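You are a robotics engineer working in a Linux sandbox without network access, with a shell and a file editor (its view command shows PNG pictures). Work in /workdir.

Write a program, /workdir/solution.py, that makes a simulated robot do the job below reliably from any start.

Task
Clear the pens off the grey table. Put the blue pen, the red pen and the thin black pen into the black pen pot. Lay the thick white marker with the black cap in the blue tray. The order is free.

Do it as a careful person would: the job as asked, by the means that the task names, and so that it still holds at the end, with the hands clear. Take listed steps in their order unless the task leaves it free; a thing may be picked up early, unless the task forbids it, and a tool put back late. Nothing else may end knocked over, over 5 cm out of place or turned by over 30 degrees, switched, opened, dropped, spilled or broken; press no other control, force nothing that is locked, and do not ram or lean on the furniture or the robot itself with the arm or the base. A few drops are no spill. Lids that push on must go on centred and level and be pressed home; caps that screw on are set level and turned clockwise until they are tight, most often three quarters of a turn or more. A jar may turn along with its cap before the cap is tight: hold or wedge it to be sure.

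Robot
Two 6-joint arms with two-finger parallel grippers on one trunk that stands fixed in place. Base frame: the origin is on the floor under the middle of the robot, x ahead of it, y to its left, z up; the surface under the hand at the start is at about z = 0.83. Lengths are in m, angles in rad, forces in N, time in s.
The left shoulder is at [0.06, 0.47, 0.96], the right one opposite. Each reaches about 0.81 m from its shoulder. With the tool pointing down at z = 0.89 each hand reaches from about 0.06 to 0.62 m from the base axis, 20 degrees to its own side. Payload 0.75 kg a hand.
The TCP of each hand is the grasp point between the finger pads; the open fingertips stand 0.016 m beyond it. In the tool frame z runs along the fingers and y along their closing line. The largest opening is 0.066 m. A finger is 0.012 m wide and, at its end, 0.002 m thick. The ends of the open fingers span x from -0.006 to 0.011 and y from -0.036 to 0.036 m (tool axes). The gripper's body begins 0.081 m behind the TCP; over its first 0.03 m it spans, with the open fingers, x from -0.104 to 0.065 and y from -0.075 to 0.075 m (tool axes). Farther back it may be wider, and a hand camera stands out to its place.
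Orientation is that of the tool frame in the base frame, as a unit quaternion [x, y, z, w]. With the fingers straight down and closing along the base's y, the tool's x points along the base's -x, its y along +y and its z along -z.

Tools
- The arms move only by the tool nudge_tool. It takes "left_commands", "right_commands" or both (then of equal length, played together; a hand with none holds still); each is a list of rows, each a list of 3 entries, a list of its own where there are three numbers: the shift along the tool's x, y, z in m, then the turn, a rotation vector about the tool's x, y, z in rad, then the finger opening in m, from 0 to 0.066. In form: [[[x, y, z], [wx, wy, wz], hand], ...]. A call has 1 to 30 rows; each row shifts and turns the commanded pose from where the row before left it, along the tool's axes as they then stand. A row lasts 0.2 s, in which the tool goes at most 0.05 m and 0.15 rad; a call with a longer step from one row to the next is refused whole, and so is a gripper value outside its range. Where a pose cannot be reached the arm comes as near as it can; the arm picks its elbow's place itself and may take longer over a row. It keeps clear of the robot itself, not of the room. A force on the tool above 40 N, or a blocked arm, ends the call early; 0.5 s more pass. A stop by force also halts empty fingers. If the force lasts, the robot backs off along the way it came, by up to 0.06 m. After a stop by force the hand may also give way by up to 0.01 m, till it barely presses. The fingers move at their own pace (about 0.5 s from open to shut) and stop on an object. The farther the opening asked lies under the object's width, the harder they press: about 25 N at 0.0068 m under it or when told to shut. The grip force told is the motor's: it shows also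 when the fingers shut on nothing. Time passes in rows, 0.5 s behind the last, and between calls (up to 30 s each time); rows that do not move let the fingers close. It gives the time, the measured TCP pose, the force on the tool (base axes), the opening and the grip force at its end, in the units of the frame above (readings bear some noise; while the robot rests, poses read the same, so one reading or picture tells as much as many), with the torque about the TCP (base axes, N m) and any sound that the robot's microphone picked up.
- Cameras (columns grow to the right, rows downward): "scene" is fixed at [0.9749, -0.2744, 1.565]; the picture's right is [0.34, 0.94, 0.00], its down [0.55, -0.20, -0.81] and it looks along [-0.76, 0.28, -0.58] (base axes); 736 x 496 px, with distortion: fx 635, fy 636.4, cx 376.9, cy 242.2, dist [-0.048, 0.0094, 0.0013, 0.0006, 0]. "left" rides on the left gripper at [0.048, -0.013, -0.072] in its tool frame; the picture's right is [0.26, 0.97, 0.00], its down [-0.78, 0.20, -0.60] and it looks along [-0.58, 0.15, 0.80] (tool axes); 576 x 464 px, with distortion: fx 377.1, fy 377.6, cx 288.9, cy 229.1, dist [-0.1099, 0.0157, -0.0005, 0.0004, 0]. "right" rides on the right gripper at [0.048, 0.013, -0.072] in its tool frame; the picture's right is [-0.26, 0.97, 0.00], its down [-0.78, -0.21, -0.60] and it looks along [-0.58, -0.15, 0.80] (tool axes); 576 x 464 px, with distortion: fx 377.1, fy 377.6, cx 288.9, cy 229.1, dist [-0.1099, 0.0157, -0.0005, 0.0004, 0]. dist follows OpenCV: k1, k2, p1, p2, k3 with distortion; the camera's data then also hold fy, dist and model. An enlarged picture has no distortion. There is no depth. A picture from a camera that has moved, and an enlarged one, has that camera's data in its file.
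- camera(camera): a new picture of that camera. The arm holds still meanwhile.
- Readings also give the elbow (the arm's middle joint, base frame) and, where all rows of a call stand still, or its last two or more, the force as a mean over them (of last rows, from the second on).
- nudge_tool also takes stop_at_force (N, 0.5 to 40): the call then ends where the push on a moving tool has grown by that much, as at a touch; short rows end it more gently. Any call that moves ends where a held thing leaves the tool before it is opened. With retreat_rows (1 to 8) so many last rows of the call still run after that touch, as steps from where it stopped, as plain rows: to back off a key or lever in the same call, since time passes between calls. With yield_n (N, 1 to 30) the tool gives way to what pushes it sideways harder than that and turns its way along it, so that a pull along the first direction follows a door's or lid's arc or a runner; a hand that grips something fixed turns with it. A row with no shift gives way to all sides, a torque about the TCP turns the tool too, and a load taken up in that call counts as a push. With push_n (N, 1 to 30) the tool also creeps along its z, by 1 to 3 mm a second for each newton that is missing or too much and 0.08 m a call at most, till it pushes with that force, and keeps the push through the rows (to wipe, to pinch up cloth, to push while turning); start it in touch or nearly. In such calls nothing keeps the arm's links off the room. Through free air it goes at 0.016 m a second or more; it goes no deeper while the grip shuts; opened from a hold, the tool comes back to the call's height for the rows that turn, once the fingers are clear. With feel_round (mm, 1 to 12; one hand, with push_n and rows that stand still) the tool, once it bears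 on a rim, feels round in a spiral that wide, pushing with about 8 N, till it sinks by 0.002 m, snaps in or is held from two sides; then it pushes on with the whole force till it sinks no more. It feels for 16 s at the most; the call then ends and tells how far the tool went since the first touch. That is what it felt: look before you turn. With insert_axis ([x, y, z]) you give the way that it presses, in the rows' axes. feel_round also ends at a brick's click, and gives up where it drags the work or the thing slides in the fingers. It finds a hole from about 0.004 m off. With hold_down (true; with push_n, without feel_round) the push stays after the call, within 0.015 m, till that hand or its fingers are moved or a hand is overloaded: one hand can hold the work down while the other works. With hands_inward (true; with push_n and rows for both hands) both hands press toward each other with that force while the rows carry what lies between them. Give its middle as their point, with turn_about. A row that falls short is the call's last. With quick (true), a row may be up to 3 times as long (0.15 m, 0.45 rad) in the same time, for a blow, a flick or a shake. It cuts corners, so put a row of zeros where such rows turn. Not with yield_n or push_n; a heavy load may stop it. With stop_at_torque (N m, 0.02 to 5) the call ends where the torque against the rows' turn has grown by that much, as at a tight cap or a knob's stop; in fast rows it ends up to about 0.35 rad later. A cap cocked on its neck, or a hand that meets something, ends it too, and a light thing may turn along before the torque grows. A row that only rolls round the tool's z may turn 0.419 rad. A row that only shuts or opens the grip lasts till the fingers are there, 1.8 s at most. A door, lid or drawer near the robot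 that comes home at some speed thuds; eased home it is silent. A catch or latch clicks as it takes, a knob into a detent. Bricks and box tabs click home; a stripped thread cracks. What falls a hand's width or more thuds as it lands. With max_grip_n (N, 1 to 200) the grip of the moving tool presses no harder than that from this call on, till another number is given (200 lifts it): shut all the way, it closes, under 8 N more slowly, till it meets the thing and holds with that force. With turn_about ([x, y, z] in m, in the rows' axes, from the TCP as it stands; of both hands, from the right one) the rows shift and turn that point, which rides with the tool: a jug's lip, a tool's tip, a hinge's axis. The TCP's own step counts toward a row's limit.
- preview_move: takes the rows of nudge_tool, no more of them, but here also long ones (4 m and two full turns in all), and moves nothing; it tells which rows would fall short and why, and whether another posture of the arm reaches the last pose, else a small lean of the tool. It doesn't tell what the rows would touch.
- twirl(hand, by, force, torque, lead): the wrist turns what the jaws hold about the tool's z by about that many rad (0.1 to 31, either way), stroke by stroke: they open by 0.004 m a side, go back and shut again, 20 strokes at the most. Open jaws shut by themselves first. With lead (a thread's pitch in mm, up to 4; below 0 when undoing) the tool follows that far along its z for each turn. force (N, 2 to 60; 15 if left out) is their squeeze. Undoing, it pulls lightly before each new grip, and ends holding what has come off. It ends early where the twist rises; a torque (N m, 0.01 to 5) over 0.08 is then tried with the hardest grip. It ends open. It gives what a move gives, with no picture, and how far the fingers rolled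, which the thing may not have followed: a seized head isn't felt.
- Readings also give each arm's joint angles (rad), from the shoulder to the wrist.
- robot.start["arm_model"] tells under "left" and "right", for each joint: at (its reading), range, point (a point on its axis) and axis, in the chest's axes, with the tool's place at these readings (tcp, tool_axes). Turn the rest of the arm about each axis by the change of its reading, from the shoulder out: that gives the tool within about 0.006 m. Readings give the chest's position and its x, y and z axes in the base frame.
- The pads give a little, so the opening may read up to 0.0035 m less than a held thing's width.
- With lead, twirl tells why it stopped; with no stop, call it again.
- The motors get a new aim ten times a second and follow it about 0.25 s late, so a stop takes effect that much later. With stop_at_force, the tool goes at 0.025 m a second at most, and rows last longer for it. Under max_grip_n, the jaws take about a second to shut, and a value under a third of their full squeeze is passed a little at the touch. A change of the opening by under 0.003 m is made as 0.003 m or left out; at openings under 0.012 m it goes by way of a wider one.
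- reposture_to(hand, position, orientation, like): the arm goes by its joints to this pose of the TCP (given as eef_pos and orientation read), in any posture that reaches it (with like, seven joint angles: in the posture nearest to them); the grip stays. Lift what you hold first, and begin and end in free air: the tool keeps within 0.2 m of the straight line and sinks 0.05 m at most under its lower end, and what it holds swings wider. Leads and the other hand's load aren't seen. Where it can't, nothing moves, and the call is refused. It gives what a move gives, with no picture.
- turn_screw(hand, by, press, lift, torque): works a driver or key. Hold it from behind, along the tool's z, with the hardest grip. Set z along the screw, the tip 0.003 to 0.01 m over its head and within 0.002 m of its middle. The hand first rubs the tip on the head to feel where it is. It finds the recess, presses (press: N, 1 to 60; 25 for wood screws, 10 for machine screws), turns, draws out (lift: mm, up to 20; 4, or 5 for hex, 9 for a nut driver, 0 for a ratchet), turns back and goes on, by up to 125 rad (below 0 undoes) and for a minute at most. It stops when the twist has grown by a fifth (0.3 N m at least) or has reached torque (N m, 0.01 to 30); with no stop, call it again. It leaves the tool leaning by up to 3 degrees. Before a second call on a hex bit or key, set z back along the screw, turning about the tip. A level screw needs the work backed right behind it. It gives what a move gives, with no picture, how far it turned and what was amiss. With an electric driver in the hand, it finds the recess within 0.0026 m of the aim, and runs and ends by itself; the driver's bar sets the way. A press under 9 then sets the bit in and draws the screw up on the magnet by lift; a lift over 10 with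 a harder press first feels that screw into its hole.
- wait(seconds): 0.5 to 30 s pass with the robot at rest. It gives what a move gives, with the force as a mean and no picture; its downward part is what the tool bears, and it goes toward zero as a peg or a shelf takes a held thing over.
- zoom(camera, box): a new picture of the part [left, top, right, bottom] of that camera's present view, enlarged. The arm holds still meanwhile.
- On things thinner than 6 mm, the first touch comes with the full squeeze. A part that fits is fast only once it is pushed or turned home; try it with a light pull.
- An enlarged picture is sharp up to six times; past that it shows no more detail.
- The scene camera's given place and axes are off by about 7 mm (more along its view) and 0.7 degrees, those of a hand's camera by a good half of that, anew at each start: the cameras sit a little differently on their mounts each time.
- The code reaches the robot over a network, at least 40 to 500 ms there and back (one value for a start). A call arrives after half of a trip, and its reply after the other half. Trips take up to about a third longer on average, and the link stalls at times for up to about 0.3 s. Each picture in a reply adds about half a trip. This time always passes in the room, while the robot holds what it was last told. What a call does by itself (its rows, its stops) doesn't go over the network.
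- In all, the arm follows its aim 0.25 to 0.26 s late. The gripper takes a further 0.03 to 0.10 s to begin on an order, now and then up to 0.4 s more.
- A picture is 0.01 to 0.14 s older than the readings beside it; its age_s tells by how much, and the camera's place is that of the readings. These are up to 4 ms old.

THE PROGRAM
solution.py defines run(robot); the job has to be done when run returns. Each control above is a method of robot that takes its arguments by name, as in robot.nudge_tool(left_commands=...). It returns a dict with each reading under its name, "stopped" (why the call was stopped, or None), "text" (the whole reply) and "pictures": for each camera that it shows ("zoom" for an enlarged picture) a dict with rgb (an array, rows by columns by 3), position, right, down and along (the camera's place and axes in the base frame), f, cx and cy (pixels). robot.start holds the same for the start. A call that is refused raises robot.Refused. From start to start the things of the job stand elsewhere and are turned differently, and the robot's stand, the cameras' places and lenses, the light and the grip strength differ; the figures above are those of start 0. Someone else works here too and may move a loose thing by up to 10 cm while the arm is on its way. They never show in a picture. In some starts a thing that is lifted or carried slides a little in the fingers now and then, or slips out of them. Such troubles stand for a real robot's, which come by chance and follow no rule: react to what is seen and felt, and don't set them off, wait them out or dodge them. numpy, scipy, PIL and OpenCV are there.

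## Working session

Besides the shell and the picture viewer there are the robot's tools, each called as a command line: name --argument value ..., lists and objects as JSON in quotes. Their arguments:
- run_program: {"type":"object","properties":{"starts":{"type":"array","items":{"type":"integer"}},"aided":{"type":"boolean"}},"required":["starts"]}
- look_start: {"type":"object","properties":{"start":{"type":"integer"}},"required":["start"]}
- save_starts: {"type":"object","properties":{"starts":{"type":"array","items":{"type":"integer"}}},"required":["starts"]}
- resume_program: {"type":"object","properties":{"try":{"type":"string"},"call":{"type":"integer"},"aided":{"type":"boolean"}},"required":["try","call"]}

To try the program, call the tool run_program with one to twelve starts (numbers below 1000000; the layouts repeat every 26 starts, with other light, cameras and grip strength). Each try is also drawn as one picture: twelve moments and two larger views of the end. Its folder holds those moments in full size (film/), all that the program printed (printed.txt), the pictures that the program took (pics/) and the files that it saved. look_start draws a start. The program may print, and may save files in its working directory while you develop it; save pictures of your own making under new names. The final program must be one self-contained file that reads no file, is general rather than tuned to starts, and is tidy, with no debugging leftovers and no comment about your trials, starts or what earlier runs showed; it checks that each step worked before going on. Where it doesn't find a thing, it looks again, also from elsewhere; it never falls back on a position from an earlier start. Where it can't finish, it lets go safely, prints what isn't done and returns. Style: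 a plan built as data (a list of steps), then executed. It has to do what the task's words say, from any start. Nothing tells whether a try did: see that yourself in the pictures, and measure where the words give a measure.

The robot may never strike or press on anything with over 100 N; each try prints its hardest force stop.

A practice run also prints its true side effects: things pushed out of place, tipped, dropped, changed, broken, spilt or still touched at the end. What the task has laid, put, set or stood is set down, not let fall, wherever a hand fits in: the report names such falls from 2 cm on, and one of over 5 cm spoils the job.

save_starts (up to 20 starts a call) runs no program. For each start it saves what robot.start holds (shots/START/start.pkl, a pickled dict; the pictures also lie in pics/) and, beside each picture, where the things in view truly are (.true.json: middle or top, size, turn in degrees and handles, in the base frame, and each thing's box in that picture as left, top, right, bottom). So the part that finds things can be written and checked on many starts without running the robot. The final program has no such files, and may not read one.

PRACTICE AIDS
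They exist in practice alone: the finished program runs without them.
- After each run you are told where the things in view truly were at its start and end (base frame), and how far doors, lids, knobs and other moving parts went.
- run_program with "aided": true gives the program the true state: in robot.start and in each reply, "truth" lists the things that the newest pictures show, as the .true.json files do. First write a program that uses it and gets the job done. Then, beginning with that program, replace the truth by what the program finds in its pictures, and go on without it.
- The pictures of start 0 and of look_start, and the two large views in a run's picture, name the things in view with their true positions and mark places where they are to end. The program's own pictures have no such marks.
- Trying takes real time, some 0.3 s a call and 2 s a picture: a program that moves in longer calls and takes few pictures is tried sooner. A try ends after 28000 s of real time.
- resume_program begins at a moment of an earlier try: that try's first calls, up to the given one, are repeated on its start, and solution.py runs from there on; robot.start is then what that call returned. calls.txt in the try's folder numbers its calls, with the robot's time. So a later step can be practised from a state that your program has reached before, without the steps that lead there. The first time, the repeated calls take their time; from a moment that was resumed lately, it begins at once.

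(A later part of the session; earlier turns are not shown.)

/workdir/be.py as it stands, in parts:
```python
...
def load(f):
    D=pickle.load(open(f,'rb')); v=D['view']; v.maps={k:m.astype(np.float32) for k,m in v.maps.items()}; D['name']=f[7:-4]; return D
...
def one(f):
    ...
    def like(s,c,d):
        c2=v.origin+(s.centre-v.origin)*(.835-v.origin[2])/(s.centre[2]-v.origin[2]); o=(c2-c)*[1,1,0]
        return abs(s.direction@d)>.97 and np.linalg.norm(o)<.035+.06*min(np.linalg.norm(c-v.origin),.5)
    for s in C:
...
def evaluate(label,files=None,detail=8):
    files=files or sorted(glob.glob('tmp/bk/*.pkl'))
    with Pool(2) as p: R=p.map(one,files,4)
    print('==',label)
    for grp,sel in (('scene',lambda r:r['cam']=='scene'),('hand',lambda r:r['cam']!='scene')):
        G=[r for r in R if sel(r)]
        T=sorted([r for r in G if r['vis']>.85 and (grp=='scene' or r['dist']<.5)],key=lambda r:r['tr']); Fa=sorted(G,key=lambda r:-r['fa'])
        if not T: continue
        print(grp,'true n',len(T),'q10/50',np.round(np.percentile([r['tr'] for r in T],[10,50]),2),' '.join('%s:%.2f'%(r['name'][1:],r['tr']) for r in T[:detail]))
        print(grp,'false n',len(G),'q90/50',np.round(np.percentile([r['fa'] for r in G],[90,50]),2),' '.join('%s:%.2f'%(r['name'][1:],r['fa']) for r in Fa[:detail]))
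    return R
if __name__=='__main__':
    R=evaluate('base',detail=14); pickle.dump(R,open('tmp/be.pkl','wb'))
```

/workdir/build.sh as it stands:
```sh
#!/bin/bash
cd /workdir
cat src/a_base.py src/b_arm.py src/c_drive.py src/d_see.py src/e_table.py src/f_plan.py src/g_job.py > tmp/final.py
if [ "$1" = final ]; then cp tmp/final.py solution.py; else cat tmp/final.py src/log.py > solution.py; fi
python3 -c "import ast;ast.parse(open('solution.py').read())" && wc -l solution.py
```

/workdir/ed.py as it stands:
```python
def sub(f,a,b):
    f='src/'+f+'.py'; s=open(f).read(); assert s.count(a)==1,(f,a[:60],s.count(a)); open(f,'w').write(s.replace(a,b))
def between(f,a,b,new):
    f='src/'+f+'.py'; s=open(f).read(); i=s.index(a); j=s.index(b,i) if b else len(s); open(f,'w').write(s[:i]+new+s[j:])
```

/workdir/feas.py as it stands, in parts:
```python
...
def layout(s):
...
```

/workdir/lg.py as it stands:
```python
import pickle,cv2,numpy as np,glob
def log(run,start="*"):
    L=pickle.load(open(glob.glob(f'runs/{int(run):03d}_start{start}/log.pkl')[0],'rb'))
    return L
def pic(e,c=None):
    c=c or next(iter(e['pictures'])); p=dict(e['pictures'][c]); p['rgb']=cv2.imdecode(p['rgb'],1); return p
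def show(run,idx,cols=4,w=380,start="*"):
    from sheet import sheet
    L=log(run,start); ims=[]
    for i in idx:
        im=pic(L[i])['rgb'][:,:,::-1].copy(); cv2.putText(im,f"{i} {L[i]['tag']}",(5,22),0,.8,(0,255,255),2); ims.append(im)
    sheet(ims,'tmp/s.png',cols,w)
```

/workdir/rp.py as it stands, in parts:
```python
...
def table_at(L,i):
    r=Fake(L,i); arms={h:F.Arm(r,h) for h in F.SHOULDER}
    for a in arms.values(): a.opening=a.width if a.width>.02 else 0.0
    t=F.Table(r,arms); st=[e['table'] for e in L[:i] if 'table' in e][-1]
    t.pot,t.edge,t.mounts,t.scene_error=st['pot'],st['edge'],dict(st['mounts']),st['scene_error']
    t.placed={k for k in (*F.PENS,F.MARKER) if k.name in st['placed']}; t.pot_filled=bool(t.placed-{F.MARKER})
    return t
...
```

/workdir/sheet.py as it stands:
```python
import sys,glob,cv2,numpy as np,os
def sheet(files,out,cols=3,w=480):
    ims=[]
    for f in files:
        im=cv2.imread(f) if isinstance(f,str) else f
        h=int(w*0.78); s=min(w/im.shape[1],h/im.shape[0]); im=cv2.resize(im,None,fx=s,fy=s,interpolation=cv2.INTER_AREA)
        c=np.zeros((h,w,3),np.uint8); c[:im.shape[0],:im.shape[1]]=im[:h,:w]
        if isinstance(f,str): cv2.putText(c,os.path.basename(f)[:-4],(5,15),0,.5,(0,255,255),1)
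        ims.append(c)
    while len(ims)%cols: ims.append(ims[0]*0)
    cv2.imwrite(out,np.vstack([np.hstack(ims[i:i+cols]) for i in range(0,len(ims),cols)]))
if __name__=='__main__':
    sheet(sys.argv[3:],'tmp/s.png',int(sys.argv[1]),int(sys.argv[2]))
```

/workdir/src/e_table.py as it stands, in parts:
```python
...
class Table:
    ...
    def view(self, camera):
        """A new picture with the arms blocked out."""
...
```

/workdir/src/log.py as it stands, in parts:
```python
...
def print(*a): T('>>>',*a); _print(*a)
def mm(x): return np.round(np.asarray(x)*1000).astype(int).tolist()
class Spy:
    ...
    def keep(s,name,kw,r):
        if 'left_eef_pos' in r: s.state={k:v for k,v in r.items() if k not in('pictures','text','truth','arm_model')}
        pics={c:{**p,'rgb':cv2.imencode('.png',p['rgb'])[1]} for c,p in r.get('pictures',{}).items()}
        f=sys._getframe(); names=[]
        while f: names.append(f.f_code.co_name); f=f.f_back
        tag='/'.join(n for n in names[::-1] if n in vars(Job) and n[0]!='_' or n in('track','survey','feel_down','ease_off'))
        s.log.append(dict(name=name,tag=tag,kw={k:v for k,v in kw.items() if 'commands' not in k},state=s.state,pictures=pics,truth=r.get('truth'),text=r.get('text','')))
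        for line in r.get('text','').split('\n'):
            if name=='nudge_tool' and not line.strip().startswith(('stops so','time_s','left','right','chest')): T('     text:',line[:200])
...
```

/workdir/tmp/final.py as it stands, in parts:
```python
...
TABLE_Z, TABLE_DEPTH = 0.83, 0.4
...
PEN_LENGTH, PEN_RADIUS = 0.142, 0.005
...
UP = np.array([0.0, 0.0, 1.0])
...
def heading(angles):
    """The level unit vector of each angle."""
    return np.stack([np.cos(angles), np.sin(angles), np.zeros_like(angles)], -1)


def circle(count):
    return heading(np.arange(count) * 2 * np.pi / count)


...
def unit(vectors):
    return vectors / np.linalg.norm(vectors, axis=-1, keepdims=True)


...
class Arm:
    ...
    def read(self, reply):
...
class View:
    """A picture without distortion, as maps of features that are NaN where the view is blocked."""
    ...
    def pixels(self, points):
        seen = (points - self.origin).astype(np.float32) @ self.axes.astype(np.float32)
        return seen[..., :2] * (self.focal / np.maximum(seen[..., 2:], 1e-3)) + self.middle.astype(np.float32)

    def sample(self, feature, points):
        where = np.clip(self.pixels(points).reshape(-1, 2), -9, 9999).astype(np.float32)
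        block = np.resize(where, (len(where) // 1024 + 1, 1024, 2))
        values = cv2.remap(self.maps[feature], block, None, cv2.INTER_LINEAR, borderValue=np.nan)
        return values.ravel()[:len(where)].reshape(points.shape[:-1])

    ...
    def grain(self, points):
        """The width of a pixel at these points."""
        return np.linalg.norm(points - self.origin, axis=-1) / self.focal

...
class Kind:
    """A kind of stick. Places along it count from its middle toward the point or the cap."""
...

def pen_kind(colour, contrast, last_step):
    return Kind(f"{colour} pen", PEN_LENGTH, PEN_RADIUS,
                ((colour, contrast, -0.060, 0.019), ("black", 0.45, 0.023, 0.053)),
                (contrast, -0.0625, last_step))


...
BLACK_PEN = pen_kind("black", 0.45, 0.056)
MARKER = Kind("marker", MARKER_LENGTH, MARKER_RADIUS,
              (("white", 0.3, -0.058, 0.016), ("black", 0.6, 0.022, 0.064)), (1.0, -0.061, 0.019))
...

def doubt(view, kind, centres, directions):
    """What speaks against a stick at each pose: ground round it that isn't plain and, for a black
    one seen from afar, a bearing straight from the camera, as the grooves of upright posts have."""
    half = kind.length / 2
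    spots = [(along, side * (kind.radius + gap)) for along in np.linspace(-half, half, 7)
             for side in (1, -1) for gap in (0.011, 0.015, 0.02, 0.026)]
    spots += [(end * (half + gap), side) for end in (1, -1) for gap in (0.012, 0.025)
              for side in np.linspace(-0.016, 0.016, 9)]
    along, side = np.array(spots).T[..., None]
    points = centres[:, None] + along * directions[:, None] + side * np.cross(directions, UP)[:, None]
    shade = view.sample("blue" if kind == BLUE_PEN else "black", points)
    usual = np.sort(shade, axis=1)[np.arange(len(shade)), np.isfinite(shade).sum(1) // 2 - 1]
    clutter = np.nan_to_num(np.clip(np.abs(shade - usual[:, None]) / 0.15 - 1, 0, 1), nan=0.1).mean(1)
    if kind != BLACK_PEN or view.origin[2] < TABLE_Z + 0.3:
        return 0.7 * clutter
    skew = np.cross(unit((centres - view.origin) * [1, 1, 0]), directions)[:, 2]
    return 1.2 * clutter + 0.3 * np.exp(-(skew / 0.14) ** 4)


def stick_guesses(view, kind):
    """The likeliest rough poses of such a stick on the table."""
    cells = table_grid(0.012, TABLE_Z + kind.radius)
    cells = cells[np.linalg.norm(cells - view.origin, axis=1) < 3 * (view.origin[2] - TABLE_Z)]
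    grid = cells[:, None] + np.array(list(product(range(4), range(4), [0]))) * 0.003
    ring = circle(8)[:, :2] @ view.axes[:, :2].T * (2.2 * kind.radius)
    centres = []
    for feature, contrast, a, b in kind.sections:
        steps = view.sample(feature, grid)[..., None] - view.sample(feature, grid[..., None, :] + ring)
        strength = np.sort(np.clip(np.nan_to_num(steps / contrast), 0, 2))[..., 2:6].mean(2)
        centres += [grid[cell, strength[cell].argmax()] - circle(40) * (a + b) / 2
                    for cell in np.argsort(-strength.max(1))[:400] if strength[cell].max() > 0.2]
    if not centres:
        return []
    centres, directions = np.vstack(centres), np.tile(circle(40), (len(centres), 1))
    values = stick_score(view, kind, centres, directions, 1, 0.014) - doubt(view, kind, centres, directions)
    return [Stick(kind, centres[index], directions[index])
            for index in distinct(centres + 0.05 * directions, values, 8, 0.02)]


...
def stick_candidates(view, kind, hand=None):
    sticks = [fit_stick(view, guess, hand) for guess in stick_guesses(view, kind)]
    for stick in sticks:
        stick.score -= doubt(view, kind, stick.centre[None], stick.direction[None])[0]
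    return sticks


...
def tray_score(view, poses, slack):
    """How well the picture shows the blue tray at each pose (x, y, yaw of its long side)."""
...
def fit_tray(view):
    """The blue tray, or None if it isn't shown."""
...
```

View /workdir/tmp/s.png

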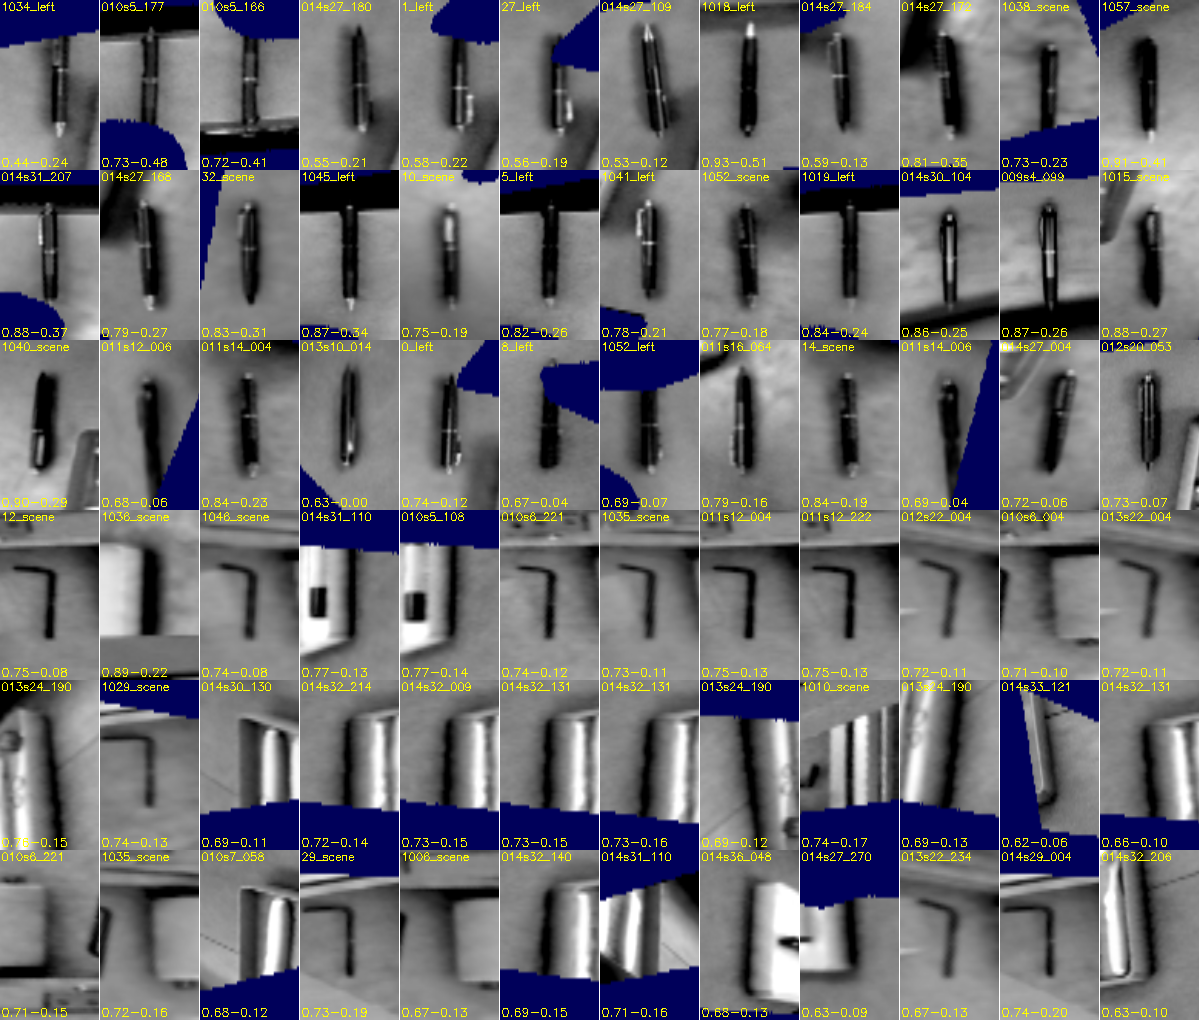

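```bash
cd /workdir && cat > bf.py <<'E'
import pickle,numpy as np,cv2,warnings; warnings.simplefilter('ignore')
from scipy.optimize import minimize
R=pickle.load(open('/workdir/tmp/bp.pkl','rb'))
S=np.arange(-28,29)*.004; U=np.arange(-32,33)*.001
def feats(c):
    p=c['patch'].astype(np.float32); f={}
    mid=p[np.abs(S)<.05]; prof=np.nanmean(mid,0); prof[np.isfinite(mid).mean(0)<.3]=np.nan
    L,Rr=prof[(U<-.007)&(U>-.025)],prof[(U>.007)&(U<.025)]
    f['score']=c['score']; f['doubt']=c['doubt']
    f['asym']=np.clip(np.nan_to_num(abs(np.nanmin(L)-np.nanmin(Rr)),nan=.15),0,.6)
    Lo,Ro=prof[U<-.013],prof[U>.013]
    f['streak']=np.clip(np.nan_to_num(np.nanmax([np.nanmax(x)-np.nanmin(x) for x in(Lo,Ro)]),nan=.15),0,.6)
    g=np.nanmedian(p[np.abs(S)<.06][:,np.abs(U)>.012]); d=prof-g
    core=np.nanmean(d[np.abs(U)<=.004]); f['core']=np.clip(np.nan_to_num(core),0,.6)
    f['wide']=np.clip(np.nan_to_num(core/np.nanmax(d[np.abs(U)<=.005])),0,1)
    f['hidden']=np.isnan(p[np.abs(S)<.072][:,np.abs(U)<.01]).mean()
    e=[np.nanmean(p[(S*w>.078)&(S*w<.1)][:,np.abs(U)<.005]) for w in(1,-1)]
    es=[np.nanmean(p[(S*w>.078)&(S*w<.1)][:,(np.abs(U)>.009)&(np.abs(U)<.02)]) for w in(1,-1)]
    f['over']=np.clip(np.nan_to_num(np.nanmax(np.array(e)-es)),0,.4)
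    f['enddev']=np.clip(np.nan_to_num(np.nanmean(np.abs(np.array(e)-g)),nan=.2),0,.5)
    f['endmin']=np.clip(np.nan_to_num(np.nanmin(np.abs(np.array(e)-g)),nan=.3),0,.5)
    sd=p[np.abs(S)<.06][:,(np.abs(U)>.014)]
    f['clut']=np.nan_to_num(np.clip(np.abs(sd-g)/.15-1,0,1),nan=.1).mean()
    f['bright']=np.nan_to_num(np.clip((g-p[np.abs(S)<.08][:,(np.abs(U)>.008)])/.25-1,0,1),nan=.05).mean()
    f['rough']=np.nan_to_num(np.nanmean(np.clip(np.abs(sd[:,3:]-sd[:,:-3])[:,np.r_[0:15,18:33]],0,.2)),nan=.05)
    cc,dd=c['s']; ray=(cc-c['origin'])*[1,1,0]; sk=np.cross(ray/np.linalg.norm(ray),dd)[2]
    f['radial']=np.exp(-(sk/.14)**4)*(c['cam']=='scene')
    f['far']=float(cc[0]>.5 and cc[1]<-.42)
    return f
G=[r for r in R if r['vis']>.85 and (r['cam']=='scene' or r['dist']<.5)]
T=[max([c for c in r['C'] if c['lab']==1],key=lambda c:c['score'],default=None) for r in G]; T=[t for t in T if t]
Fa=[c for r in R for c in r['C'] if c['lab']==0]
FT=[feats(c) for c in T]; FF=[feats(c) for c in Fa]
def fit(keys,show=0):
    A=np.array([[f[k] for k in keys] for f in FT]); B=np.array([[f[k] for k in keys] for f in FF])
    def loss(w): return 4*np.logaddexp(0,-(A@w[1:]+w[0])).sum()+np.logaddexp(0,B@w[1:]+w[0]).sum()+.02*(w[1:]**2).sum()
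    r=minimize(loss,np.zeros(len(keys)+1)); w=r.x; k=w[1]; a=A@w[1:]/k; b=B@w[1:]/k
    print('loss %.0f thr %.2f'%(r.fun,-w[0]/k),{n:round(x/k,2) for n,x in zip(keys,w[1:].tolist())},'T',np.round(np.sort(a)[[0,2,5,12]],2),'F',np.round(-np.sort(-b)[[0,2,5,12,30]],2))
    if show:
        print('  T',[(T[i]['name'],round(float(a[i]),2)) for i in np.argsort(a)[:show]]); print('  F',[(Fa[i]['name'],round(float(b[i]),2)) for i in np.argsort(-b)[:show]])
    return r.fun
if __name__=='__main__':
    import io,contextlib
    keys=['score']; fit(['score','doubt'])
    for _ in range(7):
        with contextlib.redirect_stdout(io.StringIO()): best=min((k for k in FT[0] if k not in keys),key=lambda k:fit(keys+[k]))
        keys.append(best); fit(keys,6 if len(keys) in(5,8) else 0)
E
python3 bf.py
```

```text
loss 475 thr 0.58 {'score': np.float64(1.0), 'doubt': np.float64(-0.71)} T [0.27 0.36 0.4  0.46] F [0.73 0.68 0.66 0.65 0.6 ]
loss 475 thr 0.58 {'score': np.float64(1.0), 'doubt': np.float64(-0.71)} T [0.27 0.36 0.4  0.46] F [0.73 0.68 0.66 0.65 0.6 ]
loss 324 thr 0.48 {'score': np.float64(1.0), 'doubt': np.float64(-0.63), 'streak': np.float64(-0.52)} T [0.22 0.29 0.33 0.43] F [0.63 0.57 0.56 0.53 0.49]
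loss 269 thr 0.45 {'score': np.float64(1.0), 'doubt': np.float64(-0.64), 'streak': np.float64(-0.52), 'far': np.float64(-0.3)} T [0.22 0.29 0.33 0.43] F [0.62 0.54 0.51 0.48 0.44]
loss 228 thr 0.35 {'score': np.float64(1.0), 'doubt': np.float64(-0.85), 'streak': np.float64(-0.68), 'far': np.float64(-0.36), 'hidden': np.float64(-0.5)} T [0.12 0.2  0.25 0.37] F [0.54 0.46 0.4  0.37 0.33]
  T [('shot1034_left', 0.12), ('010s5_177', 0.18), ('014s27_208', 0.2), ('shot27_left', 0.21), ('014s27_291', 0.22), ('014s27_180', 0.25)]
  F [('shot1036_scene', 0.54), ('010s5_006', 0.46), ('014s33_121', 0.46), ('014s36_261', 0.43), ('014s33_232', 0.4), ('009s4_157', 0.4)]
loss 175 thr 0.31 {'score': np.float64(1.0), 'doubt': np.float64(-0.75), 'streak': np.float64(-0.67), 'far': np.float64(-0.39), 'hidden': np.float64(-0.61), 'over': np.float64(-0.64)} T [0.14 0.22 0.26 0.33] F [0.53 0.38 0.36 0.34 0.29]
loss 152 thr 0.31 {'score': np.float64(1.0), 'doubt': np.float64(-0.76), 'streak': np.float64(-0.51), 'far': np.float64(-0.42), 'hidden': np.float64(-0.56), 'over': np.float64(-0.68), 'bright': np.float64(-0.98)} T [0.16 0.25 0.29 0.34] F [0.56 0.38 0.36 0.33 0.27]
loss 142 thr 0.33 {'score': np.float64(1.0), 'doubt': np.float64(-0.62), 'streak': np.float64(-0.55), 'far': np.float64(-0.39), 'hidden': np.float64(-0.52), 'over': np.float64(-0.59), 'bright': np.float64(-0.94), 'radial': np.float64(-0.17)} T [0.19 0.28 0.31 0.36] F [0.58 0.42 0.35 0.32 0.28]
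  T [('shot1034_left', 0.19), ('shot27_left', 0.27), ('014s27_208', 0.28), ('014s27_291', 0.29), ('010s5_177', 0.3), ('shot1038_scene', 0.31)]
  F [('shot1036_scene', 0.58), ('shot1033_scene', 0.42), ('010s5_006', 0.42), ('011s17_272', 0.41), ('011s17_006', 0.38), ('014s27_217', 0.35)]
```

```bash
cd /workdir && cat > bf2.py <<'E'
import bf; from bf import *
def more(c,f):
    p=c['patch'].astype(np.float32)
    mid=p[np.abs(S)<.05]; prof=np.nanmean(mid,0); g=np.nanmedian(p[np.abs(S)<.06][:,np.abs(U)>.012]); d=prof-g
    dd=np.clip(d[np.abs(U)<=.012],0,None); w=np.nansum(dd)/np.nanmax(dd)
    f['thin']=np.clip(np.nan_to_num((9.5-w)/3),0,1); f['thick']=np.clip(np.nan_to_num((w-15)/5),0,1); f['w']=np.nan_to_num(w)
    sd=p[np.abs(S)<.06][:,(np.abs(U)>.014)]
    ring=np.concatenate([sd.ravel(),p[np.abs(S)>.08][:,np.abs(U)<.018].ravel()])
    f['ring']=np.nan_to_num(np.clip(np.abs(ring-g)/.15-1,0,1),nan=.1).mean()
    f['ringb']=np.nan_to_num(np.clip((g-ring)/.15-1,0,1),nan=.05).mean()
    f['ringd']=np.nan_to_num(np.clip((ring-g)/.15-1,0,1),nan=.05).mean()
    f['sided']=np.nan_to_num(np.clip((sd-g)/.15-1,0,1),nan=.05).mean()
    f['hidall']=np.isnan(p).mean()
    f['hidend']=max(np.isnan(p[(S*k>.05)&(S*k<.1)][:,np.abs(U)<.006]).mean() for k in(1,-1))
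    q=p[np.abs(S)<.06]; pk=np.nanmedian(q,0); pk[np.isfinite(q).mean(0)<.3]=np.nan
    f['streak2']=np.clip(np.nan_to_num(np.nanmax(pk[np.abs(U)>.013])-np.nanmin(pk[np.abs(U)>.007])),0,.8)
    f['streak3']=np.clip(np.nan_to_num(np.nanmax([np.nanmax(x)-np.nanmin(x) for x in(pk[U<-.012],pk[U>.012])]),nan=.15),0,.5)
    f['asym2']=np.clip(np.nan_to_num(abs(np.nanmean(pk[U<-.012])-np.nanmean(pk[U>.012])),nan=.1),0,.5)
    f['under']=np.clip(np.nan_to_num(g-np.nanmin(pk[np.abs(U)>.006])),0,.5)
    f['weak']=np.clip(1-f['core']/.3,0,1)
    f['scene']=float(c['cam']=='scene'); f['grain']=c['grain']*500
for c,f in zip(T+Fa,FT+FF): more(c,f)
if __name__=='__main__':
    import io,contextlib
    print(np.percentile([f['w'] for f in FT],[0,2,10,50,90,100]).round(1),np.percentile([f['w'] for f in FF if f['far'] and f['score']>.68],[0,10,50,90]).round(1))
    keys=['score']
    for _ in range(9):
        with contextlib.redirect_stdout(io.StringIO()): best=min((k for k in FT[0] if k not in keys+['far','doubt','w']),key=lambda k:fit(keys+[k]))
        keys.append(best); fit(keys,7 if len(keys) in(7,10) else 0)
E
sed -i 's/round(x\/k,2)/round(float(x\/k),2)/' bf.py; python3 bf2.py
```

```text
[ 7.3  9.1  9.9 11.7 14.1 15.8] [ 1.5  3.2  7.5 14.1]
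loss 472 thr 0.54 {'score': 1.0, 'ring': -1.24} T [0.19 0.29 0.33 0.45] F [0.72 0.69 0.66 0.63 0.6 ]
loss 291 thr 0.30 {'score': 1.0, 'ring': -0.95, 'grain': -0.35} T [0.04 0.19 0.22 0.3 ] F [0.44 0.38 0.37 0.34 0.31]
loss 191 thr 0.04 {'score': 1.0, 'ring': -1.37, 'grain': -0.52, 'hidall': -0.56} T [-0.28 -0.03  0.04  0.08] F [0.17 0.11 0.07 0.05 0.02]
loss 167 thr 0.02 {'score': 1.0, 'ring': -1.18, 'grain': -0.54, 'hidall': -0.57, 'under': -0.43} T [-0.31 -0.02  0.02  0.07] F [ 0.13  0.1   0.05  0.03 -0.  ]
loss 132 thr 0.10 {'score': 1.0, 'ring': -0.91, 'grain': -0.42, 'hidall': -0.53, 'under': -0.66, 'radial': -0.2} T [-0.2   0.08  0.11  0.17] F [0.2  0.16 0.12 0.08 0.05]
loss 109 thr 0.03 {'score': 1.0, 'ring': -0.96, 'grain': -0.44, 'hidall': -0.56, 'under': -0.82, 'radial': -0.23, 'thin': -0.29} T [-0.24  0.04  0.08  0.13] F [ 0.15  0.08  0.04  0.01 -0.04]
  T [('shot1034_left', -0.24), ('shot1038_scene', -0.05), ('shot1_left', 0.04), ('014s27_270', 0.06), ('shot27_left', 0.07), ('014s27_291', 0.08), ('014s27_208', 0.08)]
  F [('shot1018_right', 0.15), ('shot14_right', 0.08), ('014s33_121', 0.08), ('shot1033_scene', 0.06), ('shot31_left', 0.05), ('014s29_233', 0.04), ('shot1002_right', 0.03)]
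loss 98 thr -0.08 {'score': 1.0, 'ring': -0.8, 'grain': -0.38, 'hidall': -0.52, 'under': -0.75, 'radial': -0.22, 'thin': -0.33, 'wide': -0.24} T [-0.3  -0.06 -0.02  0.02] F [ 0.02 -0.06 -0.08 -0.12 -0.13]
loss 85 thr -0.37 {'score': 1.0, 'ring': -0.84, 'grain': -0.34, 'hidall': -0.48, 'under': -0.79, 'radial': -0.25, 'thin': -0.43, 'wide': -0.61, 'weak': -0.44} T [-0.52 -0.35 -0.31 -0.26] F [-0.31 -0.34 -0.36 -0.41 -0.45]
loss 80 thr -0.38 {'score': 1.0, 'ring': -0.78, 'grain': -0.34, 'hidall': -0.46, 'under': -0.65, 'radial': -0.25, 'thin': -0.45, 'wide': -0.59, 'weak': -0.43, 'streak3': -0.31} T [-0.52 -0.36 -0.32 -0.26] F [-0.34 -0.35 -0.38 -0.42 -0.45]
  T [('shot1034_left', -0.52), ('shot1038_scene', -0.36), ('014s27_270', -0.36), ('014s27_301', -0.34), ('011s14_006', -0.32), ('014s27_109', -0.32), ('shot32_scene', -0.3)]
  F [('shot7_right', -0.34), ('shot1033_scene', -0.35), ('011s16_006', -0.35), ('014s33_121', -0.37), ('013s25_046', -0.37), ('010s5_006', -0.38), ('shot1018_right', -0.38)]
```

```bash
cd /workdir && cat > bf3.py <<'E'
from bf2 import *
for c,f in zip(T+Fa,FT+FF):
    cc,dd=c['s']; ray=(cc-c['origin'])*[1,1,0]; rad=np.exp(-(np.cross(ray/np.linalg.norm(ray),dd)[2]/.14)**4)
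    f['clutter']=c['doubt']/.7 if c['origin'][2]<1.13 else (c['doubt']-.3*rad)/1.2
    f['range']=np.clip(f['grain']-.5,0,9)
    f['hidmid']=np.isnan(c['patch'][np.abs(S)<.1].astype(float)).mean()
for k in (['clutter','grain','hidall','under','radial','thin'],['ring','grain','hidall','under','radial','thin'],['ring','range','hidall','under','radial','thin'],['ring','grain','hidden','under','radial','thin'],['ring','grain','hidend','under','radial','thin'],['ring','grain','hidall','under','radial','thin','over'],['ring','grain','hidall','under','radial','thin','over','weak'],['ring','grain','hidall','under','radial','thin','over','streak3']): fit(['score']+k)
E
python3 bf3.py; python3 - <<'E'
from be import *
from dev import load as ld
ims=[]
for n in ('1023_scene','1034_scene','1047_scene','1038_scene','1034_left','1036_scene'):
    s,cam=n.split('_'); D=load(f'tmp/bk/shot{n}.pkl'); v=F.View(ld(s)['pictures'][cam]); im=np.nan_to_num(np.exp(v.colour)-10).clip(0,255).astype(np.uint8)[:,:,::-1].copy()
    im[np.isnan(D['view'].maps['black'])]//=np.array([1,2,2],np.uint8)
    p=v.pixels(D['black'][0][None])[0]; cv2.circle(im,(int(p[0]),int(p[1])),45,(0,255,0),1); cv2.putText(im,n,(25,45),0,.8,(0,255,255),2); ims.append(im)
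    print(n,{k:(mm(x.centre),round(float(x.score),2)) for k,x in D['seen'].items()},D['pot'] is not None and mm(D['pot']))
from sheet import sheet
sheet(ims,'tmp/s.png',3,480)
E
```

```text
loss 113 thr 0.07 {'score': 1.0, 'clutter': -0.75, 'grain': -0.42, 'hidall': -0.48, 'under': -0.82, 'radial': -0.23, 'thin': -0.23} T [-0.17  0.09  0.1   0.14] F [0.19 0.14 0.09 0.05 0.  ]
loss 109 thr 0.03 {'score': 1.0, 'ring': -0.96, 'grain': -0.44, 'hidall': -0.56, 'under': -0.82, 'radial': -0.23, 'thin': -0.29} T [-0.24  0.04  0.08  0.13] F [ 0.15  0.08  0.04  0.01 -0.04]
loss 109 thr 0.25 {'score': 1.0, 'ring': -0.91, 'range': -0.47, 'hidall': -0.51, 'under': -0.8, 'radial': -0.23, 'thin': -0.25} T [-0.    0.22  0.3   0.34] F [0.37 0.29 0.26 0.22 0.19]
loss 131 thr 0.13 {'score': 1.0, 'ring': -0.94, 'grain': -0.38, 'hidden': -0.76, 'under': -0.76, 'radial': -0.26, 'thin': -0.31} T [-0.11  0.11  0.14  0.22] F [0.36 0.23 0.22 0.13 0.08]
loss 146 thr 0.17 {'score': 1.0, 'ring': -0.77, 'grain': -0.36, 'hidend': -0.16, 'under': -0.64, 'radial': -0.22, 'thin': -0.26} T [-0.12  0.1   0.17  0.24] F [0.37 0.27 0.22 0.19 0.13]
loss 101 thr 0.05 {'score': 1.0, 'ring': -0.85, 'grain': -0.42, 'hidall': -0.51, 'under': -0.73, 'radial': -0.19, 'thin': -0.3, 'over': -0.28} T [-0.19  0.04  0.1   0.14] F [ 0.11  0.09  0.06  0.05 -0.02]
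loss 100 thr 0.03 {'score': 1.0, 'ring': -0.9, 'grain': -0.43, 'hidall': -0.54, 'under': -0.76, 'radial': -0.2, 'thin': -0.3, 'over': -0.29, 'weak': -0.22} T [-0.22  0.02  0.09  0.13] F [ 0.09  0.07  0.05  0.03 -0.04]
loss 93 thr 0.04 {'score': 1.0, 'ring': -0.79, 'grain': -0.41, 'hidall': -0.47, 'under': -0.54, 'radial': -0.2, 'thin': -0.33, 'over': -0.28, 'streak3': -0.32} T [-0.2   0.05  0.09  0.14] F [ 0.11  0.06  0.04 -0.   -0.03]
1023_scene {'marker': ([279, -201, 839], 0.75), 'red pen': ([388, -174, 835], 0.84)} [387, 102, 826]
1034_scene {'marker': ([300, -36, 839], 0.71), 'red pen': ([502, -73, 835], 0.5), 'blue pen': ([343, 376, 835], 0.81)} [494, 66, 822]
1047_scene {'marker': ([302, -57, 839], 0.75), 'red pen': ([546, 3, 835], 0.78), 'blue pen': ([481, 268, 835], 0.81)} [345, 149, 825]
1038_scene {'red pen': ([500, -140, 835], 0.83), 'blue pen': ([285, 339, 835], 0.83)} [392, 33, 829]
1034_left {'blue pen': ([348, 380, 846], 0.82)} [512, 74, 830]
1036_scene {'marker': ([256, -260, 839], 0.79), 'red pen': ([458, -250, 835], 0.82), 'blue pen': ([245, 85, 835], 0.72)} [396, -110, 823]
```

View /workdir/tmp/s.png

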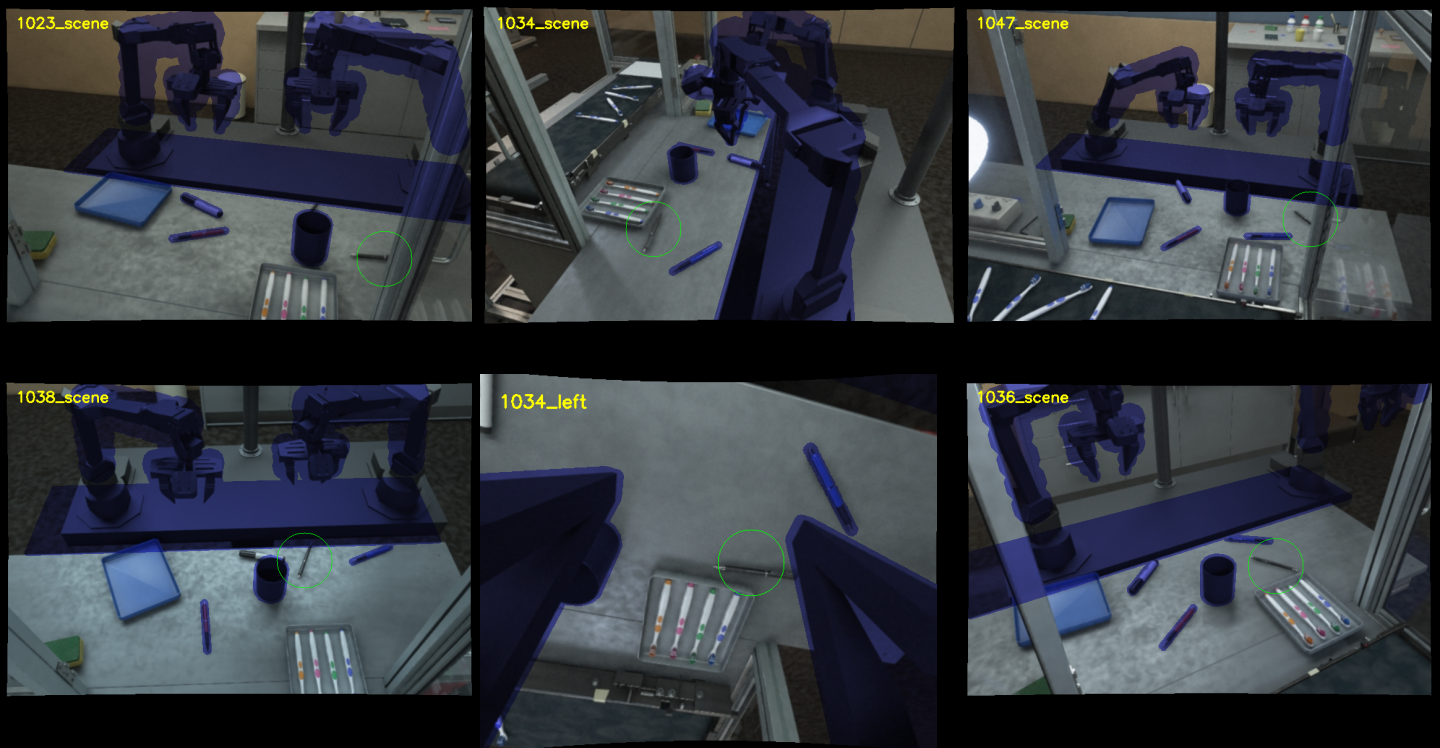

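```bash
cd /workdir && python3 - <<'E'
from ed import *
between('d_see','def pen_kind','MARKER = Kind','''def pen_kind(colour, contrast, grip_contrast, last_step):
    return Kind(f"{colour} pen", PEN_LENGTH, PEN_RADIUS,
                ((colour, contrast, -0.060, 0.019), ("black", grip_contrast, 0.023, 0.053)),
                (contrast, -0.0625, last_step))


RED_PEN, BLUE_PEN = pen_kind("red", 0.5, 0.45, 0.021), pen_kind("blue", 0.5, 0.45, 0.021)
BLACK_PEN = pen_kind("black", 0.3, 0.3, 0.056)
''')
between('d_see','def doubt','def stick_guesses','''def clutter(view, kind, centres, directions):
    """The share of the ground round each pose that isn't plain."""
    half = kind.length / 2
    spots = [(along, side * (kind.radius + gap)) for along in np.linspace(-half, half, 7)
             for side in (1, -1) for gap in (0.011, 0.015, 0.02, 0.026)]
    spots += [(end * (half + gap), side) for end in (1, -1) for gap in (0.012, 0.025)
              for side in np.linspace(-0.016, 0.016, 9)]
    along, side = np.array(spots).T[..., None]
    points = centres[:, None] + along * directions[:, None] + side * np.cross(directions, UP)[:, None]
    shade = view.sample("blue" if kind == BLUE_PEN else "black", points)
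    usual = np.sort(shade, axis=1)[np.arange(len(shade)), np.isfinite(shade).sum(1) // 2 - 1]
    return np.nan_to_num(np.clip(np.abs(shade - usual[:, None]) / 0.15 - 1, 0, 1), nan=0.1).mean(1)


def black_pen_merit(view, stick):
    """What speaks for the black pen, and not a shadow or a groove: a near and open sight of it, its full
    width, no bright stripe beside it, and no bearing straight from the scene camera, as upright edges have."""
    along, aside = np.linspace(-0.11, 0.11, 56), np.linspace(-0.032, 0.032, 65)
    across = unit(np.cross(stick.direction, stick.centre - view.origin))
    patch = view.sample("black", stick.centre + along[:, None, None] * stick.direction + aside[:, None] * across)
    middle = np.ma.masked_invalid(patch[np.abs(along) < 0.06])
    profile = (np.ma.median(middle, 0) - np.ma.median(middle[:, np.abs(aside) > 0.012])).filled(0.0)
    stripe = np.clip(-profile[np.abs(aside) > 0.006].min(), 0, 0.5)
    band = profile[np.abs(aside) < 0.0125].clip(1e-3)
    thin = np.clip((9.5 - band.sum() / band.max()) / 3, 0, 1)
    skew = np.cross(unit((stick.centre - view.origin) * [1, 1, 0]), stick.direction)[2]
    upright = np.exp(-(skew / 0.14) ** 4) * (view.origin[2] > TABLE_Z + 0.45)
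    return 0.35 - 200 * view.grain(stick.centre) - 0.45 * np.isnan(patch).mean() - 0.8 * stripe - 0.25 * (thin + upright)


''')
sub('d_see',"1, 0.014) - doubt(view, kind, centres, directions)","1, 0.014) - 0.7 * clutter(view, kind, centres, directions)")
sub('d_see','''        stick.score -= doubt(view, kind, stick.centre[None], stick.direction[None])[0]
''','''        stick.score -= 0.7 * clutter(view, kind, stick.centre[None], stick.direction[None])[0]
        if kind == BLACK_PEN:
            stick.score += black_pen_merit(view, stick)
''')
E
./build.sh; python3 - <<'E'
s=open('/workdir/be.py').read()
s=s.replace("return abs(s.direction@d)>.97 and np.linalg.norm(o)<.035+.06*min(np.linalg.norm(c-v.origin),.5)","return abs(s.direction@d)>.96 and np.linalg.norm(o)<(.055 if v.origin[2]>1.3 else .03+.16*np.linalg.norm(c-v.origin))")
s=s.replace("r['name'][1:]","r['name'].replace('shot','')")
s=s.replace("    return R\n","    print('misranked',[(r['name'],round(r['tr'],2),round(r['fa'],2)) for r in R if r['vis']>.85 and (r['cam']=='scene' or r['dist']<.5) and r['fa']>max(r['tr'],.45)])\n    return R\n")
open('/workdir/be.py','w').write(s)
E
export OMP_NUM_THREADS=1 OPENBLAS_NUM_THREADS=1; time python3 be.py; python3 -c "
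import pickle,numpy as np
o=[pickle.load(open(f'shots/{s}/start.pkl','rb'))['pictures']['scene']['position'][2] for s in list(range(40))+list(range(1000,1060))]; print(min(o),max(o))"
```

```text
1502 solution.py
== base
scene true n 128 q10/50 [0.6  0.75] 1023_scene:-1.00 1034_scene:-1.00 1047_scene:-1.00 1038_scene:0.37 32_scene:0.48 1024_scene:0.53 10_scene:0.56 17_scene:0.57 1011_scene:0.58 010s7_004:0.58 1029_scene:0.59 7_scene:0.59 27_scene:0.59 23_scene:0.60
scene false n 178 q90/50 [0.35 0.22] 1036_scene:0.58 014s29_233:0.45 29_scene:0.43 16_scene:0.43 014s29_004:0.43 1052_scene:0.42 1033_scene:0.40 31_scene:0.38 013s0_208:0.38 014s30_252:0.37 1014_scene:0.37 30_scene:0.37 013s25_223:0.37 1015_scene:0.37
hand true n 139 q10/50 [0.57 0.86] 1034_left:0.23 014s30_104:0.45 1_left:0.47 014s27_291:0.47 014s27_208:0.48 010s5_177:0.49 014s27_234:0.50 27_left:0.51 014s27_180:0.52 014s27_270:0.52 010s5_166:0.52 014s27_260:0.55 014s27_295:0.56 014s27_184:0.57
hand false n 531 q90/50 [0.34 0.17] 011s17_006:0.52 014s33_121:0.52 14_right:0.51 31_left:0.49 011s14_180:0.47 1002_right:0.47 011s15_181:0.46 23_right:0.45 011s17_094:0.45 2_right:0.45 010s8_133:0.44 014s27_273:0.44 011s12_166:0.44 014s30_104:0.43
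misranked []
1.4869 2.0551
real	5m5.992s
user	9m18.854s
sys	0m37.701s
```

```bash
cd /workdir && cat > ce.py <<'E'
from rp import *
from dev import truth
from feas import layout
out={}
for f in sorted(glob.glob('tmp/bk/shot*.pkl')):
    D=pickle.load(open(f,'rb')); s=int(f[11:].split('_')[0]); v=D['view']
    m=[t for t in layout(s%26) if t['name']=='marker pen'][0]; pot=[t for t in layout(s%26) if t['name']=='pen pot'][0]
    T={'blue pen':D['others'][0],'red pen':D['others'][2],'marker':(np.array(m['centre']),F.heading(np.radians(m['yaw'])))}
    g='scene' if D['cam']=='scene' else 'hand'
    if g=='scene' and (D['pot'] is None or np.linalg.norm((D['pot']-pot['centre'])[:2])>.045): print('pot',s,D['pot'])
    for k,(c,d) in T.items():
        x=D['seen'].get(k); o=out.setdefault((g,k),dict(ok=[],miss=[],false=[]))
        if x is None:
            if g=='scene': o['miss'].append(s)
            continue
        c2=v.origin+(x.centre-v.origin)*(.835-v.origin[2])/(x.centre[2]-v.origin[2])
        if abs(x.direction@d)>.96 and np.linalg.norm((c2-c)[:2])<(.055 if g=='scene' else .03+.16*np.linalg.norm(c-v.origin)): o['ok'].append(round(float(x.score),2))
        else: o['false'].append((f[11:-4],mm(x.centre[:2]),round(float(x.score),2)))
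for k,o in sorted(out.items()): print(k,len(o['ok']),sorted(o['ok'])[:6],'miss',o['miss'],'false',len(o['false']),sorted(o['false'],key=lambda x:-x[2])[:7])
E
python3 ce.py
```

```text
('hand', 'blue pen') 83 [0.46, 0.46, 0.48, 0.5, 0.51, 0.52] miss [] false 0 []
('hand', 'marker') 84 [0.45, 0.46, 0.47, 0.47, 0.47, 0.48] miss [] false 0 []
('hand', 'red pen') 96 [0.46, 0.48, 0.49, 0.5, 0.5, 0.51] miss [] false 3 [('1050_left', [235, 263], 0.52), ('1028_left', [248, 285], 0.5), ('1033_left', [224, 294], 0.49)]
('scene', 'blue pen') 98 [0.46, 0.48, 0.53, 0.59, 0.6, 0.61] miss [1023, 2] false 0 []
('scene', 'marker') 97 [0.45, 0.48, 0.48, 0.58, 0.61, 0.63] miss [1012, 1017, 1038] false 0 []
('scene', 'red pen') 99 [0.5, 0.57, 0.6, 0.61, 0.67, 0.68] miss [1055] false 0 []
```

```bash
cd /workdir && cat > te.py <<'E'
from rp import *
for d in sorted(sum([glob.glob(f'runs/{int(r):03d}_*') for r in sys.argv[1:]],[])):
    L=pickle.load(open(d+'/log.pkl','rb')); I=[i for i,e in enumerate(L) if e['name']=='camera' and e['tag'].endswith('lay_in_tray')][:6]
    for a,b,c in zip(I[::3],I[1::3],I[2::3]):
        V=[table_at(L,i).view(L[i]['kw']['camera']) for i in(a,b,c)]; T=[F.fit_tray(v) for v in V]
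        tr=[[t for t in L[i]['truth'] if t['name']=='blue tray' and 'centre' in t] for i in (a,b,c)]; tr=[np.array(t[0]['centre']) for t in tr if t]
        sc=lambda v,t:float(F.tray_score(v,np.array([[*t.centre[:2],t.yaw]]),0)[0])
        print(d[5:].ljust(12),'truly moved',mm((tr[-1]-tr[0])[:2]) if tr else None,' | '.join('None' if t is None else '%s %.2f'%(mm((t.centre-tr[0])[:2]),sc(v,t)) for v,t in zip(V,T)),'old in new %.2f'%sc(V[2],T[0]) if T[0] else '')
E
python3 te.py 9 10 11 12 13 14
```

```text
009_start1   truly moved [0, 0] [1, -6] 0.96 | [-7, -17] 0.60 | [1, -7] 0.89 old in new 0.89
009_start2   truly moved [0, 0] [8, -5] 0.98 | None | [7, -5] 0.84 old in new 0.83
009_start3   truly moved [0, 0] [-6, -5] 0.84 | [-16, -4] 0.55 | [-6, -6] 0.80 old in new 0.79
009_start4   truly moved [0, 0] [7, 4] 0.98 | [4, 11] 0.59 | [7, 3] 0.90 old in new 0.90
010_start11  truly moved [0, 0] [-7, 7] 0.96 | [4, -4] 0.59 | [-7, 7] 0.82 old in new 0.82
010_start5   truly moved [0, 0] [0, 4] 0.96 | None | [-1, 2] 0.88 old in new 0.87
010_start6   truly moved [0, 0] [9, -17] 0.97 | [-11, -6] 0.57 | [9, -18] 0.85 old in new 0.85
010_start7   truly moved [0, 0] [2, -19] 0.74 | None | [1, -16] 0.76 old in new 0.74
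010_start8   truly moved [0, 0] [5, -4] 0.79 | [-6, 1] 0.58 | [4, -4] 0.75 old in new 0.75
010_start9   truly moved [0, 0] [-11, 5] 0.79 | [-1, 13] 0.56 | [-8, 6] 0.78 old in new 0.75
011_start12  truly moved [0, 0] [0, -2] 0.94 | None | [0, -2] 0.81 old in new 0.81
011_start13  truly moved [0, 0] [3, 6] 0.84 | [9, -1] 0.55 | [5, 5] 0.76 old in new 0.75
011_start14  truly moved [0, 0] [1, 10] 0.91 | None | [-1, 9] 0.85 old in new 0.85
011_start15  truly moved [0, 0] [8, 1] 0.56 | [2, 1] 0.56 | [7, 2] 0.55 old in new 0.53
011_start16  truly moved [0, 0] [2, -1] 0.96 | [-9, 4] 0.55 | [1, 0] 0.86 old in new 0.85
011_start17  truly moved [0, 0] [8, 11] 0.74 | None | [10, 10] 0.71 old in new 0.70
012_start18  truly moved [0, 0] [-1, 5] 0.92 | None | [-1, 3] 0.87 old in new 0.85
012_start19  truly moved [0, 0] [3, -3] 0.84 | [-3, -17] 0.58 | [3, -6] 0.83 old in new 0.79
012_start20  truly moved [0, 0] [-31, 0] 0.65 | None | [-31, 0] 0.56 old in new 0.55
012_start21  truly moved [0, 0] [6, -14] 0.86 | [-2, -21] 0.55 | [6, -14] 0.78 old in new 0.78
012_start22  truly moved [0, 0] [-2, 1] 0.95 | [1, -4] 0.57 | [-3, 0] 0.85 old in new 0.84
012_start23  truly moved [0, 0] [-11, 8] 0.99 | None | [-10, 7] 0.87 old in new 0.86
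013_start0   truly moved [0, 0] [-15, 4] 0.95 | None | [-13, 4] 0.86 old in new 0.82
013_start10  truly moved [0, 0] [-8, -10] 0.97 | None | [-7, -10] 0.88 old in new 0.88
013_start22  truly moved [0, 0] [-2, 2] 0.95 | [2, -5] 0.57 | [-3, 0] 0.85 old in new 0.84
013_start24  truly moved [0, 0] [-5, 11] 0.84 | [-8, 13] 0.56 | [-6, 11] 0.75 old in new 0.74
013_start25  truly moved [0, 0] [2, -10] 0.95 | [9, -19] 0.56 | [1, -11] 0.82 old in new 0.81
014_start26  truly moved [0, 0] [-10, 8] 0.78 | None | [-30, 37] 0.61 old in new 0.58
014_start26  truly moved [0, 0] [-11, 8] 0.75 | None | [-28, 35] 0.62 old in new 0.59
014_start27  truly moved [0, 0] [3, -13] 0.88 | None | [6, -11] 0.85 old in new 0.83
014_start28  truly moved [0, 0] [-4, -8] 0.98 | None | [-4, -7] 0.82 old in new 0.82
014_start29  truly moved [0, 0] [-8, -7] 0.88 | None | [-9, -7] 0.80 old in new 0.77
014_start30  truly moved [0, 0] None | [-2, 12] 0.59 | None 
014_start31  truly moved [0, 0] [2, 5] 0.92 | [-4, 3] 0.59 | [0, 3] 0.82 old in new 0.82
014_start31  truly moved [0, 0] [3, 0] 0.95 | [-1, 3] 0.55 | [3, 0] 0.84 old in new 0.82
014_start32  truly moved [0, 0] [-10, 20] 0.84 | [-12, -7] 0.56 | [-10, 19] 0.80 old in new 0.80
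014_start33  truly moved [0, 0] [-6, -17] 0.90 | None | [-9, -17] 0.79 old in new 0.75
014_start34  truly moved [0, 0] [-6, -4] 0.88 | [5, 2] 0.55 | [-7, -5] 0.80 old in new 0.77
014_start35  truly moved [0, 0] [-5, 7] 0.79 | None | [-8, 5] 0.78 old in new 0.77
014_start36  truly moved [0, 0] [-4, -14] 0.97 | [-9, -18] 0.56 | [-4, -14] 0.91 old in new 0.91
014_start37  truly moved [0, 0] [-4, 0] 0.81 | [3, -2] 0.55 | [-6, 1] 0.77 old in new 0.77
```

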